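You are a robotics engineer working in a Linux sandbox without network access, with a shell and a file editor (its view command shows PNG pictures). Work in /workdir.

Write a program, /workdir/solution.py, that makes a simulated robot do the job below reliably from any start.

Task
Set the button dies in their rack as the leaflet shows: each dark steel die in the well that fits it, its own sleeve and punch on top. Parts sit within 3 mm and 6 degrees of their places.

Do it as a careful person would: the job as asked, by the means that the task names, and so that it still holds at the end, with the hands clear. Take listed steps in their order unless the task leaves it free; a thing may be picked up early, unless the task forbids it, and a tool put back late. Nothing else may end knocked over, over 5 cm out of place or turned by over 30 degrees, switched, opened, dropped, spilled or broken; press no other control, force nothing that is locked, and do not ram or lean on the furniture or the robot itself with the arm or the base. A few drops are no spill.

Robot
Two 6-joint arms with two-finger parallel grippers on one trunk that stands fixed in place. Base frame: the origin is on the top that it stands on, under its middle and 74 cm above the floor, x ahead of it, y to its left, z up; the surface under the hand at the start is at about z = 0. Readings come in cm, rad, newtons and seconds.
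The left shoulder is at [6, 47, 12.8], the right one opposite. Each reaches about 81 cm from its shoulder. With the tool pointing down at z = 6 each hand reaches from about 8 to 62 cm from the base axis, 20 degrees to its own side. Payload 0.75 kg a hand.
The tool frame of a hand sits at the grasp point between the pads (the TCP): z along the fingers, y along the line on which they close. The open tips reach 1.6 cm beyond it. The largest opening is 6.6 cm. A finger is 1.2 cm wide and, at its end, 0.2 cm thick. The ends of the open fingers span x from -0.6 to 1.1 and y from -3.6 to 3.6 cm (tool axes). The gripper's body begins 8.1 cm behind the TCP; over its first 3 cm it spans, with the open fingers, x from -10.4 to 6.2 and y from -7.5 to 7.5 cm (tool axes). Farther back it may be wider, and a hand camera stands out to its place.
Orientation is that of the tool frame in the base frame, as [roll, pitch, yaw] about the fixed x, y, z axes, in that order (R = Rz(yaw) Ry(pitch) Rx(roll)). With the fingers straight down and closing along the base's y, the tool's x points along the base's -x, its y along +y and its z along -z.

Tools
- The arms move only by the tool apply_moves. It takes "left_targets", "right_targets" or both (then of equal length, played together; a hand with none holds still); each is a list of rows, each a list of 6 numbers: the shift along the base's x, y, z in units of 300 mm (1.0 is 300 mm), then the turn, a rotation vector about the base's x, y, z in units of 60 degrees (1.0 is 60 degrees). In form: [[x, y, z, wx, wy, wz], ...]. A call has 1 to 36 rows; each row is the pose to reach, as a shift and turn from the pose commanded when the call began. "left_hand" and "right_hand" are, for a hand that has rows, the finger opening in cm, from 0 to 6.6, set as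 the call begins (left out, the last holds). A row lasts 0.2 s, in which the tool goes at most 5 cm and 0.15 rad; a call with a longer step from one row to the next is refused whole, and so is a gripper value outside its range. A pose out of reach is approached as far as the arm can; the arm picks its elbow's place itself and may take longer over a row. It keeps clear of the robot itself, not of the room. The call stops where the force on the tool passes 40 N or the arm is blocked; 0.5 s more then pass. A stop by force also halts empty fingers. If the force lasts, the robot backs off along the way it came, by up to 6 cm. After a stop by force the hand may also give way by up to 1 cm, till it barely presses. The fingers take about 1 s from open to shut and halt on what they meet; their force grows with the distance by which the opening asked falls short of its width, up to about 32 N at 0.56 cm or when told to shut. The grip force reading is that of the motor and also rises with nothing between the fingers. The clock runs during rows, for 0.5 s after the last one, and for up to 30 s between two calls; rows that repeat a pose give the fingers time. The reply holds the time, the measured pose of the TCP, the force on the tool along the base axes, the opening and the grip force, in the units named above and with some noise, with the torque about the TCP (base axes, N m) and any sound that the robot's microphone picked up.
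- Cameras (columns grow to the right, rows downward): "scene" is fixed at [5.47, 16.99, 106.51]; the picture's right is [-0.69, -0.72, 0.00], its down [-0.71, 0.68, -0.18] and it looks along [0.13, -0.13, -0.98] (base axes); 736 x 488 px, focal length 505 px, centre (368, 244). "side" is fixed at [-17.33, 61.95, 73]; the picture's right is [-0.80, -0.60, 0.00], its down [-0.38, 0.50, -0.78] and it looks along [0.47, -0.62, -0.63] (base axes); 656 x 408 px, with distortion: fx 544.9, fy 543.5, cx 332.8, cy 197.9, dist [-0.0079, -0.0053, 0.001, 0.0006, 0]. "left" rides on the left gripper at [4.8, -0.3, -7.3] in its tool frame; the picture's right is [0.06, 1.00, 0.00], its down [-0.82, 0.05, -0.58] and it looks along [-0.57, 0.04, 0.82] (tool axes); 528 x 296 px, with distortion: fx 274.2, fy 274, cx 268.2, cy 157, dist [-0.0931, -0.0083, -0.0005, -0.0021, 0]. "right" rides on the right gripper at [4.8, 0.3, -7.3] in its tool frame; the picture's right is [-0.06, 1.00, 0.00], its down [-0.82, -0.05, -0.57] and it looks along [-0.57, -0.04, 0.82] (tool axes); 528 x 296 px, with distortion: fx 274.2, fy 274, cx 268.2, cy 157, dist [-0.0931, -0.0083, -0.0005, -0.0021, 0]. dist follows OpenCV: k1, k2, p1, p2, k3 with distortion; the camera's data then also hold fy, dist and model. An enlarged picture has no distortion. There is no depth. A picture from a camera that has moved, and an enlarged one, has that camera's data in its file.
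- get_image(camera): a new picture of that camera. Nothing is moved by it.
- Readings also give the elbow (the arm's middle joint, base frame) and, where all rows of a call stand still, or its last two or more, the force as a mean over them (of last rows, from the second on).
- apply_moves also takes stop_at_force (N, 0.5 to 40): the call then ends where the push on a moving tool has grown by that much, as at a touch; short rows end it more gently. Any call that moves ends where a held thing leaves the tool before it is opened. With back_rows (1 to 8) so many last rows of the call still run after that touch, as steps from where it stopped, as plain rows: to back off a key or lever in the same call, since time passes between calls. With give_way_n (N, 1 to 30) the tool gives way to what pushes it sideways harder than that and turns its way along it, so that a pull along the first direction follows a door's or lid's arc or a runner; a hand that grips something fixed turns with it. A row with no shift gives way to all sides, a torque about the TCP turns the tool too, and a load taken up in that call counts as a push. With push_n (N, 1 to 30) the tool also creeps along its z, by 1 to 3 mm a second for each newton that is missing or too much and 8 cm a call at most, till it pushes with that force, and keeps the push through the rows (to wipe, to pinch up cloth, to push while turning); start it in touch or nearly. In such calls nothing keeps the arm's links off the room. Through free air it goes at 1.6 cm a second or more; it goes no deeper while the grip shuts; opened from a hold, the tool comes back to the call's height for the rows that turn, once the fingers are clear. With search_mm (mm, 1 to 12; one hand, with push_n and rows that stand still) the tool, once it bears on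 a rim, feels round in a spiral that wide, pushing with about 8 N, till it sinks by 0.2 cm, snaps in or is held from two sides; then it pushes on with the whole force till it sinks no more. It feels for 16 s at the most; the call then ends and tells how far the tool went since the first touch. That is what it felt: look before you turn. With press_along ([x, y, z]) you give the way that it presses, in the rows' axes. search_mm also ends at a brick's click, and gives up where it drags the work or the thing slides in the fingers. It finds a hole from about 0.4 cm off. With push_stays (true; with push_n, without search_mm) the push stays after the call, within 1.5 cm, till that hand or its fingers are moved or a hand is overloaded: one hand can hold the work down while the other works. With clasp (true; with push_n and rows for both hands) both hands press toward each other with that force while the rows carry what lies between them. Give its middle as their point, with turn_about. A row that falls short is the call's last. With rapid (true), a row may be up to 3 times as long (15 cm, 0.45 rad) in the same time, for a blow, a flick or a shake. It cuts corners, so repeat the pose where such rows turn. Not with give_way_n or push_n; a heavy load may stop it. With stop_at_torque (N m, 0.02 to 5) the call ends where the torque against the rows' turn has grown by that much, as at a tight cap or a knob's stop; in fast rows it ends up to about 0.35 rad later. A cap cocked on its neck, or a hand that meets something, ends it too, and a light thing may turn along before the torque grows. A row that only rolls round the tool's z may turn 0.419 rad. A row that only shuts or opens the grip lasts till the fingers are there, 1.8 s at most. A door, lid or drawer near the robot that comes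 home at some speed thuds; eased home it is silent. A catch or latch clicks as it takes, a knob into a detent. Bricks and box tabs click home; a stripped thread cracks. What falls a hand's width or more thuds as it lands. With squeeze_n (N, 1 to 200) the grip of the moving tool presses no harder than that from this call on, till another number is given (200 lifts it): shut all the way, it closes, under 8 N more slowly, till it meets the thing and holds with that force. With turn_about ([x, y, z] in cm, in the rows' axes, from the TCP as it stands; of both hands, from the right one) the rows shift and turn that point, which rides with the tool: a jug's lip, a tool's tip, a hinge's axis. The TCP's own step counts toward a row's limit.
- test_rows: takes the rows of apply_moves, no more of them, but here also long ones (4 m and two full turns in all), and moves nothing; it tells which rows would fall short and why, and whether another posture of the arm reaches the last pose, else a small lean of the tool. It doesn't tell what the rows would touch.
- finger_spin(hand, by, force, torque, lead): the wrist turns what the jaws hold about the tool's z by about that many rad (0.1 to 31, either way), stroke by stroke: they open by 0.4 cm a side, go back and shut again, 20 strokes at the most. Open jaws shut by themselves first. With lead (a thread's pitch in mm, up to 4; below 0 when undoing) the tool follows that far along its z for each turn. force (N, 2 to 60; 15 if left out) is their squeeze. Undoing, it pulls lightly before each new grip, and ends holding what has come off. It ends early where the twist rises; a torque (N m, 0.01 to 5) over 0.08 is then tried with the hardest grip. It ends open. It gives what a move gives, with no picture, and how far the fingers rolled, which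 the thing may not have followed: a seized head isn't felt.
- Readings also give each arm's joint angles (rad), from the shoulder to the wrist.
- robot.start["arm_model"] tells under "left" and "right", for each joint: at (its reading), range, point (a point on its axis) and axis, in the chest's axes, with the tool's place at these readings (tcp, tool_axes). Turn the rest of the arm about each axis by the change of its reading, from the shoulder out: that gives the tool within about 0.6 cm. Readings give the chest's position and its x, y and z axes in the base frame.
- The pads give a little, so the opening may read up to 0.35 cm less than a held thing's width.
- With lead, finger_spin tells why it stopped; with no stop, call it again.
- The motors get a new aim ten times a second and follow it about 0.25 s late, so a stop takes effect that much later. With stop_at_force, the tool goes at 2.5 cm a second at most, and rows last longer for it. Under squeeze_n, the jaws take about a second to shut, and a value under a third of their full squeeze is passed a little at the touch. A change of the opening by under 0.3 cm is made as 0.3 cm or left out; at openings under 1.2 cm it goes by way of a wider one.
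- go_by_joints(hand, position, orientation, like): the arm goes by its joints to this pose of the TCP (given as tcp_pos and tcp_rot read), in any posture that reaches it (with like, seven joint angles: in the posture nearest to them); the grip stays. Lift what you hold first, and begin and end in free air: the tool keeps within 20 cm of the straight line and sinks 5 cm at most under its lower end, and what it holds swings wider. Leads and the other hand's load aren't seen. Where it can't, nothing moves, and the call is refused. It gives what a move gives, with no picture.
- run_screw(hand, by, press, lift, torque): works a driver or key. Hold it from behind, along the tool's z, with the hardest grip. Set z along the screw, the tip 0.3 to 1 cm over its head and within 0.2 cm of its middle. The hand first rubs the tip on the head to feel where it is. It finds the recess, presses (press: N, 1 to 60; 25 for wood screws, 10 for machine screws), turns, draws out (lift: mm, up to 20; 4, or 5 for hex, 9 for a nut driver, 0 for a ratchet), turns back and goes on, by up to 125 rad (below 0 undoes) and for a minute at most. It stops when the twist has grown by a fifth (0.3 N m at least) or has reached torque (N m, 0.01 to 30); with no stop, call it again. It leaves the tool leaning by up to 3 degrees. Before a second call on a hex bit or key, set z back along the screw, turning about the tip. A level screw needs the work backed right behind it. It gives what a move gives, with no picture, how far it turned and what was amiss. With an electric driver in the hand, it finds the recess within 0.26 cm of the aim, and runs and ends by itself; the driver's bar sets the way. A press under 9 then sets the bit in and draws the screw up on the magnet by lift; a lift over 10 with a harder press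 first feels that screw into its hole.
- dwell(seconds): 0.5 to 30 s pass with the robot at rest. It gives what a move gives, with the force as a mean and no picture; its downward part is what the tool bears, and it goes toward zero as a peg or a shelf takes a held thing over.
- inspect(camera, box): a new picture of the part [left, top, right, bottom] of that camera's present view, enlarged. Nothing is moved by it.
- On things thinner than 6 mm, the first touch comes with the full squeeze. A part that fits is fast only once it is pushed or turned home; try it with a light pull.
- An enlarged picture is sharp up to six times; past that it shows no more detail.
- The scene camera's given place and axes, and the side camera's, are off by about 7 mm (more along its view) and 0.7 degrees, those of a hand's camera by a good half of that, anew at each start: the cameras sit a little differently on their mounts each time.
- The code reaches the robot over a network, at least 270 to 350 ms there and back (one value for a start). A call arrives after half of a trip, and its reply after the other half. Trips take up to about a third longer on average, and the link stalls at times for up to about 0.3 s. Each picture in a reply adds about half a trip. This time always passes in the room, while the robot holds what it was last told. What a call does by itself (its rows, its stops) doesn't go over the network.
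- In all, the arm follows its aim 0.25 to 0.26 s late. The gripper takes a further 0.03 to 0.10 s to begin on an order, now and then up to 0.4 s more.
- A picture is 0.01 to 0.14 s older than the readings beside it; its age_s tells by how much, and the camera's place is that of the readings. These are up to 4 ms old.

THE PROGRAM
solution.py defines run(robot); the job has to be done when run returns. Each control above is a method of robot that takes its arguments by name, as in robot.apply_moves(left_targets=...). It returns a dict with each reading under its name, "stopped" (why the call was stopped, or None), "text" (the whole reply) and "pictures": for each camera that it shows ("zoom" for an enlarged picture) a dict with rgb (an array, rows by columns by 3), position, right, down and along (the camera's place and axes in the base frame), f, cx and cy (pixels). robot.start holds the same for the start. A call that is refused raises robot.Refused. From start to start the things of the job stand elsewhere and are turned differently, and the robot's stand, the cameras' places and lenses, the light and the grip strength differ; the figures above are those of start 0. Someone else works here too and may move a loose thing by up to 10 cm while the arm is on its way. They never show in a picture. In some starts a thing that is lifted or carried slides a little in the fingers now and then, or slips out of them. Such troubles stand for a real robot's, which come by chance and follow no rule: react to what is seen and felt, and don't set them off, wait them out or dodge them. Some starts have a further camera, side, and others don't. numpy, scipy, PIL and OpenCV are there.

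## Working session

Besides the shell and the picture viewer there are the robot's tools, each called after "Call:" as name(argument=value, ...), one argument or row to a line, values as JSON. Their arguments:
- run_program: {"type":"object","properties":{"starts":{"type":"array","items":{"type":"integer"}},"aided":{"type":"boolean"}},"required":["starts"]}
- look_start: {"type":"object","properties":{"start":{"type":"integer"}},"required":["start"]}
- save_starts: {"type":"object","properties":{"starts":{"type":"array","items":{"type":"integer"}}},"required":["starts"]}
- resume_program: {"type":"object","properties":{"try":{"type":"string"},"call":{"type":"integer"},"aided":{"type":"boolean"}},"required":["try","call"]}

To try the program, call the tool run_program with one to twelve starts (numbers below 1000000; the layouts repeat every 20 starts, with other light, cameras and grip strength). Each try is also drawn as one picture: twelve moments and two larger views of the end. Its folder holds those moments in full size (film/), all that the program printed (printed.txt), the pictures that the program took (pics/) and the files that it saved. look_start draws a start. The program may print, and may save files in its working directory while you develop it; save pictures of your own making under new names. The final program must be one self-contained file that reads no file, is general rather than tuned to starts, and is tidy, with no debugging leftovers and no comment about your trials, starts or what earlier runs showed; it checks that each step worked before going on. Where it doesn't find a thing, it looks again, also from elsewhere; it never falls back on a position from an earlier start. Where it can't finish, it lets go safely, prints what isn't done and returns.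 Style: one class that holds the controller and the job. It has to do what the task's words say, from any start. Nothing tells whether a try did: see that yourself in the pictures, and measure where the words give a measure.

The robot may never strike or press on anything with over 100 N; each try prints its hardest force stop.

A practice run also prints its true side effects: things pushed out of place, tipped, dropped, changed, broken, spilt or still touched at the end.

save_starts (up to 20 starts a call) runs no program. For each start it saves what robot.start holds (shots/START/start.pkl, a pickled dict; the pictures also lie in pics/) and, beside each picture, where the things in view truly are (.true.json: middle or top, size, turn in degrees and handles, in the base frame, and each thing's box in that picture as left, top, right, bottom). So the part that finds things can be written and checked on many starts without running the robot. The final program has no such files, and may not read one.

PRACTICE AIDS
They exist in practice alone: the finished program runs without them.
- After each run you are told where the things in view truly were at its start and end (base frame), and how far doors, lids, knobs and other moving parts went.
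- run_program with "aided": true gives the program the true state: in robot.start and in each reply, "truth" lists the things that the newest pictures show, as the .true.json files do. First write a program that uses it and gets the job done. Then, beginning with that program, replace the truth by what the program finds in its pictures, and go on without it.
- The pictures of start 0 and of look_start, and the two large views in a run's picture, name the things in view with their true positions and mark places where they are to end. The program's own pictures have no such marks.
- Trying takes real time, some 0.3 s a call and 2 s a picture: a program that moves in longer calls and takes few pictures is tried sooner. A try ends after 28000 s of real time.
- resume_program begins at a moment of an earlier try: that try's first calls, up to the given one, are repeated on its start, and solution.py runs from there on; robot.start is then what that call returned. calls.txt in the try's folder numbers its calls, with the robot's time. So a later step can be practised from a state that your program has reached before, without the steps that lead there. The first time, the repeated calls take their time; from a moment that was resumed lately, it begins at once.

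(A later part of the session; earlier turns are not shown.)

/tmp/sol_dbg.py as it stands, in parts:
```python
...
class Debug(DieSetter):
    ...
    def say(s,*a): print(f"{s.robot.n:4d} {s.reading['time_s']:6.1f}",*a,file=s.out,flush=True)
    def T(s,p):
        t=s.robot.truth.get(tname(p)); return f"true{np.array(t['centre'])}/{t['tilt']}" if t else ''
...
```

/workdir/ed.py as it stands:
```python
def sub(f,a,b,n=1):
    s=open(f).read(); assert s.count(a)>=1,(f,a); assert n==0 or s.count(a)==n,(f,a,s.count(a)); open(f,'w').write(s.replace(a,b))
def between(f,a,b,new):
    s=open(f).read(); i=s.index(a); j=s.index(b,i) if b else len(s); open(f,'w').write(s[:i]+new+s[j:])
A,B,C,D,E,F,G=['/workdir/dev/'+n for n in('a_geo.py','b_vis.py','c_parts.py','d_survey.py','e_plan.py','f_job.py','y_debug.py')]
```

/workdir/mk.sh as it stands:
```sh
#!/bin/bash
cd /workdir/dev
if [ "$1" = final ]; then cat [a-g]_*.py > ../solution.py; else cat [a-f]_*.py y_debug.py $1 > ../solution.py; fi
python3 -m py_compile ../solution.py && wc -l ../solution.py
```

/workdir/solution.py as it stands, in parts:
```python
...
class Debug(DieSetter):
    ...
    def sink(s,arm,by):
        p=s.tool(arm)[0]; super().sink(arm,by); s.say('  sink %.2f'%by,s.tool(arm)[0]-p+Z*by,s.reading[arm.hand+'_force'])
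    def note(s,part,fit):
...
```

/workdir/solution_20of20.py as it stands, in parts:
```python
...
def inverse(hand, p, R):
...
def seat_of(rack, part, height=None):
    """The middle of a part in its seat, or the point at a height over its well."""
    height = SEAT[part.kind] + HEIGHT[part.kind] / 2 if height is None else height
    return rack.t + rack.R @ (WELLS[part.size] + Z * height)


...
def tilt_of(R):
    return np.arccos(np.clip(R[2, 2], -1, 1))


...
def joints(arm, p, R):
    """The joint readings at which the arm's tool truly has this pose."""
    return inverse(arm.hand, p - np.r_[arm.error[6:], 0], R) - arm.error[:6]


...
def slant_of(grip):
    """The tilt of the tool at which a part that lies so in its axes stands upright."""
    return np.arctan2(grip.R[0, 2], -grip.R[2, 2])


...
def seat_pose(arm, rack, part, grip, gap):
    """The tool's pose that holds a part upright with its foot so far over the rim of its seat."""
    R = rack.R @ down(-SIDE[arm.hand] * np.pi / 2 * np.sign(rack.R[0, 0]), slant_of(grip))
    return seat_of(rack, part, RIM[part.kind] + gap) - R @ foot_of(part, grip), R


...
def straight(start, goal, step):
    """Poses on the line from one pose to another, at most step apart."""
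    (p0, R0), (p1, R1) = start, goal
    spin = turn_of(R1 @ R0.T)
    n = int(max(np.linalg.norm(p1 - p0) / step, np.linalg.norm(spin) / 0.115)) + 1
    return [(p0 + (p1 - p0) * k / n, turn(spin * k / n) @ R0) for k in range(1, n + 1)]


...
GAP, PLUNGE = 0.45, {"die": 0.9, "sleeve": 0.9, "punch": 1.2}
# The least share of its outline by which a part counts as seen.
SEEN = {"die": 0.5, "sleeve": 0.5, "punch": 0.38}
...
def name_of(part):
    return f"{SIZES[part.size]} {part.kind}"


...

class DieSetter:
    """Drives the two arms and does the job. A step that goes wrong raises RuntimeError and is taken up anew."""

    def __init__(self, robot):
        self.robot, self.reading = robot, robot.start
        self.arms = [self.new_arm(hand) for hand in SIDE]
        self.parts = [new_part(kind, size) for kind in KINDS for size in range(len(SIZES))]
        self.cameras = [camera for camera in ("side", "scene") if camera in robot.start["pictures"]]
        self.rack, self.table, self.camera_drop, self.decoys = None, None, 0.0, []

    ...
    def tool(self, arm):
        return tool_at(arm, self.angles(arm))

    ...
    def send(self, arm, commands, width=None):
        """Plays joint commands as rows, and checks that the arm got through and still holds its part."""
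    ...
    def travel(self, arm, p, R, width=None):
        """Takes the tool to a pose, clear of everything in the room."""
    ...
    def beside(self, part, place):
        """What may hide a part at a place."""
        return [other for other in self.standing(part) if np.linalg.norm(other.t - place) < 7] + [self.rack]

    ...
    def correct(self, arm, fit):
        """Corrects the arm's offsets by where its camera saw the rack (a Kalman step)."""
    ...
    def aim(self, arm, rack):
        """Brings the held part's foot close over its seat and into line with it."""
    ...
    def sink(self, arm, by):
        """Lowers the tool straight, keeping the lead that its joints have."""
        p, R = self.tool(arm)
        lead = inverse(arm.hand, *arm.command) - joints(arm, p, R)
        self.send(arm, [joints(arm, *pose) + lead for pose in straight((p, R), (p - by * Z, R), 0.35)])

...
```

```bash
cd /workdir && cp solution_20of20.py solution.py; for s in 315 316; do echo == $s; grep -h -B1 -A1 "  sink" runs/029_start$s/trace.txt | grep -v '^--' | sed -E 's/^ *[0-9]+ +//; s/rack s[0-9.]+ //; s/ +/ /g' | cut -c1-150; done
```

```text
== 315
88.8 off [-0.02 0.04 0.28] tilt 1.0 held s0.77 [0.48 0.01 1.06] sl0.2 true[35.6 19.3 5.2]/1
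90.9 sink 1.18 [ 0.03 -0. 0.05] [0.1, 0.0, 0.4]
90.9 off [ 0. 0.05 -0.84] tilt 1.1 held s0.72 [0.49 0.01 1.05] sl0.2 true[35.6 19.3 4.1]/1
125.0 off [ 0.07 -0.03 0.5 ] tilt 0.8 held s0.77 [0.3 0.01 0.9 ] sl-0.1 true[35.7 9.5 5.4]/0
127.1 sink 1.40 [-0.09 0.13 0.53] [-3.0, 4.0, 9.5]
127.1 off [ 0.02 -0.04 -0.34] tilt 6.3 held s0.75 [ 0.35 -0. 0.88] sl7.1 true[35.6 9.7 4.6]/7
146.2 off [-0.01 -0.08 0.73] tilt 0.7 held s0.75 [0.37 0. 0.86] sl8.5 true[35.6 9.5 5.7]/1
148.5 sink 1.63 [-0.05 0.08 0.09] [1.3, -1.2, 8.1]
148.5 off [-0.04 0. -0.77] tilt 0.3 held s0.71 [0.37 0. 0.87] sl8.6 true[35.5 9.5 4.2]/1
179.3 off [-0. -0.02 0.47] tilt 1.3 held s0.77 [ 0.28 -0. 0.85] sl-0.4 true[35.6 3.9 5.5]/0
181.4 sink 1.37 [-0.05 0.04 0.55] [-1.4, 3.7, 8.1]
181.4 off [-0. 0.06 -0.33] tilt 3.8 held s0.67 [ 0.36 -0. 0.83] sl3.2 true[35.6 4. 4.7]/5
195.8 off [0.07 0.02 0.51] tilt 0.5 held s0.68 [ 0.33 -0. 0.85] sl4.8 true[35.7 3.9 5.5]/1
198.1 sink 1.41 [-0.02 -0.04 0.71] [-2.2, 1.2, 10.8]
198.1 off [ 0.06 0. -0.17] tilt 0.9 held s0.72 [ 0.37 -0.01 0.82] sl5.5 true[35.7 3.9 4.8]/2
210.3 off [-0.04 0.04 0.4 ] tilt 1.2 held s0.73 [ 0.36 -0. 0.82] sl6.1 true[35.5 3.9 5.4]/1
212.4 sink 1.30 [0.03 0.01 0.6 ] [-1.8, 1.9, 7.7]
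212.4 off [ 0.01 0.03 -0.2 ] tilt 1.4 held s0.73 [ 0.39 -0.01 0.8 ] sl7.7 true[35.6 3.9 4.8]/2
249.6 off [ 0.04 -0.01 0.51] tilt 0.4 held s0.71 [0.49 0.01 0.97] sl-0.6 true[35.7 3.9 5.5]/0
252.1 sink 1.41 [-0.03 0.05 0.4 ] [-3.1, 5.0, 8.3]
252.1 off [-0.02 -0.09 -0.34] tilt 13.1 held s0.61 [0.67 0.01 0.89] sl13.0 true[35.6 4.1 4.6]/12
267.2 off [-0.02 -0.01 0.26] tilt 0.5 held s0.68 [0.63 0.02 0.93] sl11.7 true[35.6 3.9 5.3]/0
269.3 sink 1.16 [-0.01 0.04 0.24] [1.7, -0.6, 0.1]
269.3 off [-0. 0.04 -0.51] tilt 0.4 held s0.68 [0.65 0.02 0.91] sl11.2 true[35.6 3.9 4.5]/1
338.2 off [ 0.06 -0.05 0.38] tilt 0.4 held s0.90 [ 0.08 -0.01 0.72] sl0.0 true[35.7 -2.3 5.4]/0
340.3 sink 1.28 [-0.08 0.01 0.19] [0.4, 0.6, -1.5]
340.3 off [-0.01 -0.03 -0.65] tilt 0.7 held s0.89 [ 0.09 -0.01 0.7 ] sl-0.2 true[35.6 -2.3 4.4]/1
400.8 off [0.03 0.01 0.38] tilt 0.5 held s0.76 [ 0.44 -0. 0.89] sl-0.1 true[35.7 14.6 5.3]/0
402.9 sink 1.28 [-0.12 0.13 0.05] [0.7, -0.4, 0.7]
402.9 off [-0.09 0.13 -0.88] tilt 0.3 held s0.71 [ 0.43 -0. 0.93] sl-0.0 true[35.6 14.8 4.1]/0
== 316
88.6 off [-0.04 -0.01 0.34] tilt 0.4 held s0.78 [ 0.36 -0.01 0.77] sl0.2 true[35.6 9.3 5.3]/0
90.8 sink 1.24 [0.04 0.04 0.12] [-0.4, 0.6, 1.1]
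90.8 off [ 0.01 -0.01 -0.83] tilt 0.5 held s0.76 [ 0.34 -0. 0.81] sl0.4 true[35.6 9.3 4.2]/1
120.8 off [0.04 0.01 0.54] tilt 0.5 held s0.78 [ 0.21 -0. 0.77] sl0.1 true[35.7 -0.4 5.5]/0
123.3 sink 1.44 [-0.04 -0.02 0.16] [-0.3, -0.3, 0.5]
123.3 off [ 0.03 -0.03 -0.78] tilt 0.4 held s0.70 [ 0.2 -0. 0.78] sl0.3 true[35.6 -0.5 4.2]/0
198.7 off [ 0.07 -0.01 0.65] tilt 0.3 held s0.71 [0.47 0.01 0.94] sl-1.3 true[35.7 -6. 5.6]/1
201.1 sink 1.55 [-0.05 0.06 0.75] [-1.8, -4.6, 14.0]
201.1 off [ 0.03 0.04 -0.11] tilt 0.4 held s0.73 [0.49 0.01 0.91] sl-1.4 true[35.7 -6. 4.8]/1
215.8 off [ 0.05 -0.04 0.53] tilt 0.3 held s0.72 [0.46 0.01 0.94] sl-1.1 true[35.7 -6.1 5.5]/0
218.2 sink 1.43 [-0.1 -0.06 0.03] [-0.6, -0.5, -1.0]
218.2 off [-0.04 -0.09 -0.85] tilt 0.4 held s0.70 [0.48 0. 0.92] sl-1.1 true[35.6 -6.1 4.1]/1
254.1 off [-0.04 0.02 0.39] tilt 0.5 held s0.73 [0.19 0. 0.9 ] sl-9.2 true[35.6 4.8 5.4]/0
256.5 sink 1.29 [0.04 0.05 0.71] [-3.6, -7.3, 8.9]
256.5 off [ 0.02 0.04 -0.13] tilt 0.4 held s0.74 [0.21 0. 0.87] sl-9.3 true[35.6 4.8 4.8]/0
271.5 off [-0.02 -0.05 0.84] tilt 0.1 held s0.75 [ 0.17 -0. 0.92] sl-8.7 true[35.6 4.7 5.8]/0
274.0 sink 1.74 [0.04 0.05 0.04] [1.2, 0.9, 4.3]
274.0 off [ 0.03 0.08 -0.85] tilt 1.0 held s0.71 [ 0.14 -0. 0.93] sl-7.9 true[35.6 4.7 4.2]/0
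304.9 off [0.04 0.03 0.6 ] tilt 0.4 held s0.72 [0.28 0.01 0.79] sl-0.3 true[ 35.6 -12.1 5.6]/0
307.5 sink 1.50 [-0. -0.04 0.09] [0.7, 0.4, 5.3]
307.5 off [ 0.04 -0.01 -0.8 ] tilt 0.5 held s0.72 [0.29 0.01 0.78] sl-0.1 true[ 35.6 -12.2 4.2]/0
```

```bash
cd /workdir && cat > dev/z_wig.py <<'EOF'


class Debug(Debug):
    n=0; bias=np.zeros(3); N=36; rng=np.random.default_rng(1)
    def next_part(s):
        if s.n>=s.N: return None
        p=s.parts[3]; p.tries=0; p.misses=0; return p
    def work(s):
        while part:=s.next_part(): s.attempt(name_of(part),s.step,part)
    def attempt(s,subject,action,*a):
        import io,contextlib
        with contextlib.redirect_stdout(io.StringIO()): return super().attempt(subject,action,*a)
    def sight_seat(s,arm,reach=0.5,others=()):
        rack,off=super().sight_seat(arm,reach,others); rack.t=rack.t+s.bias; return rack,off-s.bias
    def variant(s,arm,k,gap):
        p,R=s.tool(arm); lead=inverse(arm.hand,*arm.command)-joints(arm,p,R); by=gap+0.9
        at=lambda d: joints(arm,p-d*Z,R)+lead
        ring=lambda a,amp: amp*np.array([0,0,0,np.cos(a),np.sin(a),0])
        if k==0: s.sink(arm,by)
        if k in(1,2):
            amp=(0.012,0.02)[k-1]
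            first=[at(d) for d in np.linspace(0,gap+0.2,4)[1:]]
            n=18; mid=[at(gap+0.2+0.5*i/n)+ring(i*np.pi/3,amp*min(1,(i+1)/3,(n-i)/5)) for i in range(n)]
            s.send(arm,first+mid+[at(by)])
    def seat(s,arm):
        part=arm.part; s.bias=np.zeros(3)
        s.travel(arm,*seat_pose(arm,s.rack,part,arm.grip,2.2)); rack,_=s.sight_seat(arm,1.5); s.correct(arm,rack)
        a=(s.n//3)*2.4; s.bias=0.1*np.array([np.cos(a),np.sin(a),0]); b=s.bias
        gap=s.aim(arm,s.rack); o0=s.log[-1]['off']; sl=slant_of(arm.grip); k=s.n%3; z=s.tool(arm)[0][2]
        s.variant(arm,k,gap); F=np.array(s.reading[arm.hand+'_force']); s.bias=np.zeros(3); short=s.tool(arm)[0][2]-z+gap+0.9
        rack,off=s.sight_seat(arm,0.5,s.beside(part,seat_of(s.rack,part))); tl=tilt_of(rack.R.T@part.R)
        s.say('RES',k,'OK ' if off[2]<-0.45 and tl<0.07 else 'BAD',o0[:2],off,'short %.2f tilt %.1f dsl %.1f'%(short,np.degrees(tl),np.degrees(slant_of(arm.grip)-sl)),F)
        s.n+=1
        raise RuntimeError('again')
EOF
./mk.sh z_wig.py
```

```text
1661 ../solution.py
```

Call:
run_program(
  starts=[315,316],
  aided=true,
)

```text
start 315: the program ran to its end; ended at 975 s after 577 calls; force stops 0; side effects: bd die large is still touched; picture: runs/030_start315/film.png
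truly, at the start (base frame, cm): tiny button die middle [47.0, 13.9, 2.9], turned 29.0 degrees; tiny die sleeve middle [46.7, 8.2, 2.4], turned 97.0 degrees; tiny die punch middle [46.0, -4.5, 2.6], turned -50.0 degrees; small button die middle [43.6, -14.4, 2.9], turned -36.0 degrees; small die sleeve middle [30.5, 40.0, 2.4], turned -177.0 degrees; small die punch middle [43.2, 3.2, 2.6], turned -89.0 degrees; medium button die middle [25.5, 37.6, 2.9], turned -14.0 degrees; medium die sleeve middle [38.9, -24.2, 2.4], turned -54.0 degrees; medium die punch middle [27.2, 8.1, 2.6], turned -169.0 degrees; large button die middle [27.7, 29.6, 2.9], turned -105.0 degrees; large die sleeve middle [26.2, -22.4, 2.4], turned 33.0 degrees; large die punch middle [46.8, 30.9, 2.6], turned -106.0 degrees; giant button die middle [28.1, -13.6, 2.9], turned 121.0 degrees; giant die sleeve middle [38.3, 34.1, 2.4], turned -12.0 degrees; giant die punch middle [50.1, -25.2, 2.0], turned -94.0 degrees; die rack middle [35.0, 8.0, 2.3], turned -90.0 degrees
truly, at the end (base frame, cm): tiny button die middle [47.0, 13.9, 2.9], turned 29.0 degrees; tiny die sleeve middle [46.7, 8.2, 2.4], turned 97.0 degrees; tiny die punch middle [46.0, -4.5, 2.6], turned -50.0 degrees; small button die middle [43.6, -14.4, 2.9], turned -36.0 degrees; small die sleeve middle [30.5, 40.0, 2.4], turned -177.0 degrees; small die punch middle [43.2, 3.2, 2.6], turned -89.0 degrees; medium button die middle [25.5, 37.6, 2.9], turned -14.0 degrees; medium die sleeve middle [38.9, -24.2, 2.4], turned -54.0 degrees; medium die punch middle [27.2, 8.1, 2.6], turned -169.0 degrees; large button die middle [35.6, 3.9, 6.1], turned -114.0 degrees; large die sleeve middle [26.2, -22.4, 2.4], turned 33.0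 degrees; large die punch middle [46.8, 30.9, 2.6], turned -106.0 degrees; giant button die middle [28.1, -13.6, 2.9], turned 121.0 degrees; giant die sleeve middle [38.3, 34.1, 2.4], turned -12.0 degrees; giant die punch middle [50.1, -25.2, 2.0], turned -94.0 degrees; die rack middle [35.0, 8.0, 2.3], turned -90.0 degrees
calls 577 looks 156 real 1319 cpu 69

start 316: the program ran to its end; ended at 853 s after 488 calls; force stops 0; side effects: bd die large is still touched; picture: runs/030_start316/film.png
truly, at the start (base frame, cm): tiny button die middle [26.5, 18.4, 2.9], turned 64.0 degrees; tiny die sleeve middle [27.2, 5.5, 2.4], turned -16.0 degrees; tiny die punch middle [42.6, -15.7, 2.6], turned 167.0 degrees; small button die middle [43.0, -28.2, 2.9], turned -90.0 degrees; small die sleeve middle [34.5, 22.8, 2.4], turned 122.0 degrees; small die punch middle [44.0, 17.8, 2.6], turned 73.0 degrees; medium button die middle [25.5, 24.1, 2.9], turned -93.0 degrees; medium die sleeve middle [34.4, -30.5, 2.4], turned 135.0 degrees; medium die punch middle [43.1, 9.5, 2.6], turned -14.0 degrees; large button die middle [44.3, -2.0, 2.9], turned -90.0 degrees; large die sleeve middle [25.7, -26.2, 2.4], turned -79.0 degrees; large die punch middle [50.5, 34.1, 1.8], turned -33.0 degrees; giant button die middle [35.0, -21.4, 2.9], turned -90.0 degrees; giant die sleeve middle [31.1, 30.4, 2.4], turned 156.0 degrees; giant die punch middle [46.8, -34.2, 2.6], turned -141.0 degrees; die rack middle [35.0, -2.0, 2.3], turned -90.0 degrees
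truly, at the end (base frame, cm): tiny button die middle [26.5, 18.4, 2.9], turned 64.0 degrees; tiny die sleeve middle [27.2, 5.5, 2.4], turned -16.0 degrees; tiny die punch middle [42.6, -15.7, 2.6], turned 167.0 degrees; small button die middle [43.0, -28.2, 2.9], turned -90.0 degrees; small die sleeve middle [34.5, 22.8, 2.4], turned 122.0 degrees; small die punch middle [44.0, 17.8, 2.6], turned 73.0 degrees; medium button die middle [25.5, 24.1, 2.9], turned -93.0 degrees; medium die sleeve middle [34.4, -30.5, 2.4], turned 135.0 degrees; medium die punch middle [43.1, 9.5, 2.6], turned -14.0 degrees; large button die middle [35.5, -5.7, 6.5], turned 151.0 degrees; large die sleeve middle [25.7, -26.2, 2.4], turned -79.0 degrees; large die punch middle [50.5, 34.1, 1.8], turned -33.0 degrees; giant button die middle [35.0, -21.4, 2.9], turned -90.0 degrees; giant die sleeve middle [31.1, 30.4, 2.4], turned 156.0 degrees; giant die punch middle [46.8, -34.2, 2.6], turned -141.0 degrees; die rack middle [35.0, -2.0, 2.3], turned -90.0 degrees
calls 488 looks 152 real 1173 cpu 66
```

```bash
cd /workdir && cp solution_20of20.py solution.py; for s in 315 316; do echo == $s; grep -h RES runs/030_start$s/trace.txt | awk '{print $4,$5}' | sort | uniq -c | tr '\n' ';'; echo; grep -h "RES . BAD" runs/030_start$s/trace.txt | sed -E 's/^ *[0-9]+ +[0-9.]+ +RES//; s/ +/ /g'; done
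```

```text
== 315
      6 0 BAD;      6 0 OK;     12 1 OK;     12 2 OK;
 0 BAD [0.1 0.04] [ 0.01 -0.03 -0.22] short 0.67 tilt 0.9 dsl 1.2 [-1.6 2.2 8.1]
 0 BAD [ 0.05 -0.12] [-0.02 -0.04 -0.44] short 0.36 tilt 9.1 dsl 9.4 [-0.9 1. 5.5]
 0 BAD [ 0.08 -0.03] [-0.03 -0.13 -0.29] short 0.56 tilt 6.0 dsl 6.2 [ 0.2 1.2 11.8]
 0 BAD [-0.09 -0.06] [ 0.03 -0.07 -0.15] short 0.71 tilt 0.4 dsl 0.3 [0.3 0.2 8.5]
 0 BAD [0.02 0.03] [ 0.02 -0.06 -0.17] short 0.66 tilt 0.1 dsl 0.1 [ 0.7 -2. 9.7]
 0 BAD [ 0.04 -0.11] [-0.03 0.22 0.06] short 0.55 tilt 1.6 dsl -1.3 [-0.2 0. 13.1]
== 316
      6 0 BAD;      6 0 OK;     12 1 OK;     12 2 OK;
 0 BAD [ 0.1 -0.06] [ 0.03 -0.08 -0.32] short 0.47 tilt 3.9 dsl 4.1 [-0.9 -3.5 8.8]
 0 BAD [-0.08 0.1 ] [-0. 0.08 -0.28] short 0.54 tilt 4.6 dsl 4.4 [-0.5 -2.5 11.7]
 0 BAD [0.08 0.11] [ 0.04 0.05 -0.09] short 0.57 tilt 1.5 dsl 1.5 [-0.7 -0.3 10.4]
 0 BAD [0.09 0. ] [ 0.02 -0.04 -0.36] short 0.43 tilt 2.3 dsl 2.3 [-0.4 -2.2 9.9]
 0 BAD [-0.04 0.13] [ 0.03 0.05 -0.25] short 0.56 tilt 3.0 dsl 3.6 [-1.3 -2.5 13.3]
 0 BAD [0.12 0.04] [ 0.06 -0. -0.23] short 0.62 tilt 1.8 dsl 0.5 [-0.4 0.8 11.2]
```

```bash
cd /workdir && python3 - <<'EOF'
import re,glob,numpy as np
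for k in '012':
    rows=[]
    for f in glob.glob('runs/030_start*/trace.txt'):
        for l in open(f):
            if f'RES {k} OK' in l: rows.append([float(x) for x in re.findall(r'-?\d+\.\d*',l.split('OK')[1])])
    r=np.array(rows); print(k,len(r),'aim err mean %.2f max %.2f'%(np.hypot(r[:,0],r[:,1]).mean(),np.hypot(r[:,0],r[:,1]).max()),'depth',r[:,4].mean().round(2),r[:,4].max(),'tilt',r[:,6].mean().round(1),r[:,6].max(),'dsl',np.abs(r[:,7]).mean().round(1),np.abs(r[:,7]).max(),'Flat',np.hypot(r[:,8],r[:,9]).mean().round(1),np.hypot(r[:,8],r[:,9]).max().round(1),'Fz',r[:,10].mean().round(1),r[:,10].max())
EOF
grep -n "def sink" -A8 dev/f_job.py; grep -n "PLUNGE" dev/*.py
```

```text
0 12 aim err mean 0.10 max 0.16 depth -0.73 -0.64 tilt 0.7 1.7 dsl 0.2 0.4 Flat 1.2 2.2 Fz 0.9 4.9
1 24 aim err mean 0.10 max 0.19 depth -0.79 -0.51 tilt 0.9 1.6 dsl 0.3 0.9 Flat 2.3 4.8 Fz 3.2 9.2
2 24 aim err mean 0.10 max 0.18 depth -0.82 -0.52 tilt 1.1 2.2 dsl 0.5 2.4 Flat 2.4 6.8 Fz 4.0 10.5
473:    def sink(self, arm, by):
474-        """Lowers the tool straight, keeping the lead that its joints have."""
475-        p, R = self.tool(arm)
476-        lead = inverse(arm.hand, *arm.command) - joints(arm, p, R)
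477-        self.send(arm, [joints(arm, *pose) + lead for pose in straight((p, R), (p - by * Z, R), 0.35)])
478-
479-    def seat(self, arm):
480-        """Puts the held part into its seat, and lets go only once it is seen to be in."""
481-        part = arm.part
dev/f_job.py:6:GAP, PLUNGE = 0.45, {"die": 0.9, "sleeve": 0.9, "punch": 1.2}
dev/f_job.py:486:        self.sink(arm, self.aim(arm, self.rack) + PLUNGE[part.kind])
```

```bash
cd /workdir && python3 - <<'EOF'
from ed import *
sub(F,'''# The least share of its outline''','''# How far the wrist circles, in rad, while a die passes the mouth of its well.
WIGGLE = 0.014
# The least share of its outline''')
sub(F,'''class DieSetter:
''','''def descent(part, gap):
    """The steps that take a part down into its seat, each as a depth and a swing of the joints.
    A die fits its well closely, so the wrist circles a little to ease it through the mouth."""
    whole = gap + PLUNGE[part.kind]
    if part.kind != "die":
        return [(depth, 0) for depth in np.linspace(0, whole, int(abs(whole) / 0.35) + 2)[1:]]
    steps = [(depth, 0) for depth in np.linspace(0, gap + 0.2, 4)[1:]]
    for k in range(18):
        swing, a = WIGGLE * min(1, (k + 1) / 3, (18 - k) / 5), k * np.pi / 3
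        steps.append((gap + 0.2 + k / 36, swing * np.array([0, 0, 0, np.cos(a), np.sin(a), 0])))
    return steps + [(whole, 0)]


class DieSetter:
''')
sub(F,'''    def sink(self, arm, by):
        """Lowers the tool straight, keeping the lead that its joints have."""''','''    def sink(self, arm, gap):
        """Lowers the held part from so far over its seat's rim, keeping the lead that the joints have."""''')
sub(F,"[joints(arm, *pose) + lead for pose in straight((p, R), (p - by * Z, R), 0.35)]","[joints(arm, p - depth * Z, R) + lead + swing for depth, swing in descent(arm.part, gap)]")
sub(F,"self.sink(arm, self.aim(arm, self.rack) + PLUNGE[part.kind])","self.sink(arm, self.aim(arm, self.rack))")
sub(G,"s.tool(arm)[0]-p+Z*by","s.tool(arm)[0]-p+Z*(by+PLUNGE[arm.part.kind])")
EOF
./mk.sh final && awk 'length>120' solution.py | wc -l && diff solution_20of20.py solution.py | grep -c '^[<>]' && md5sum solution.py
```

```text
1581 ../solution.py
0
23
6c36975754a225cd1efb4814c9891cae  solution.py
```

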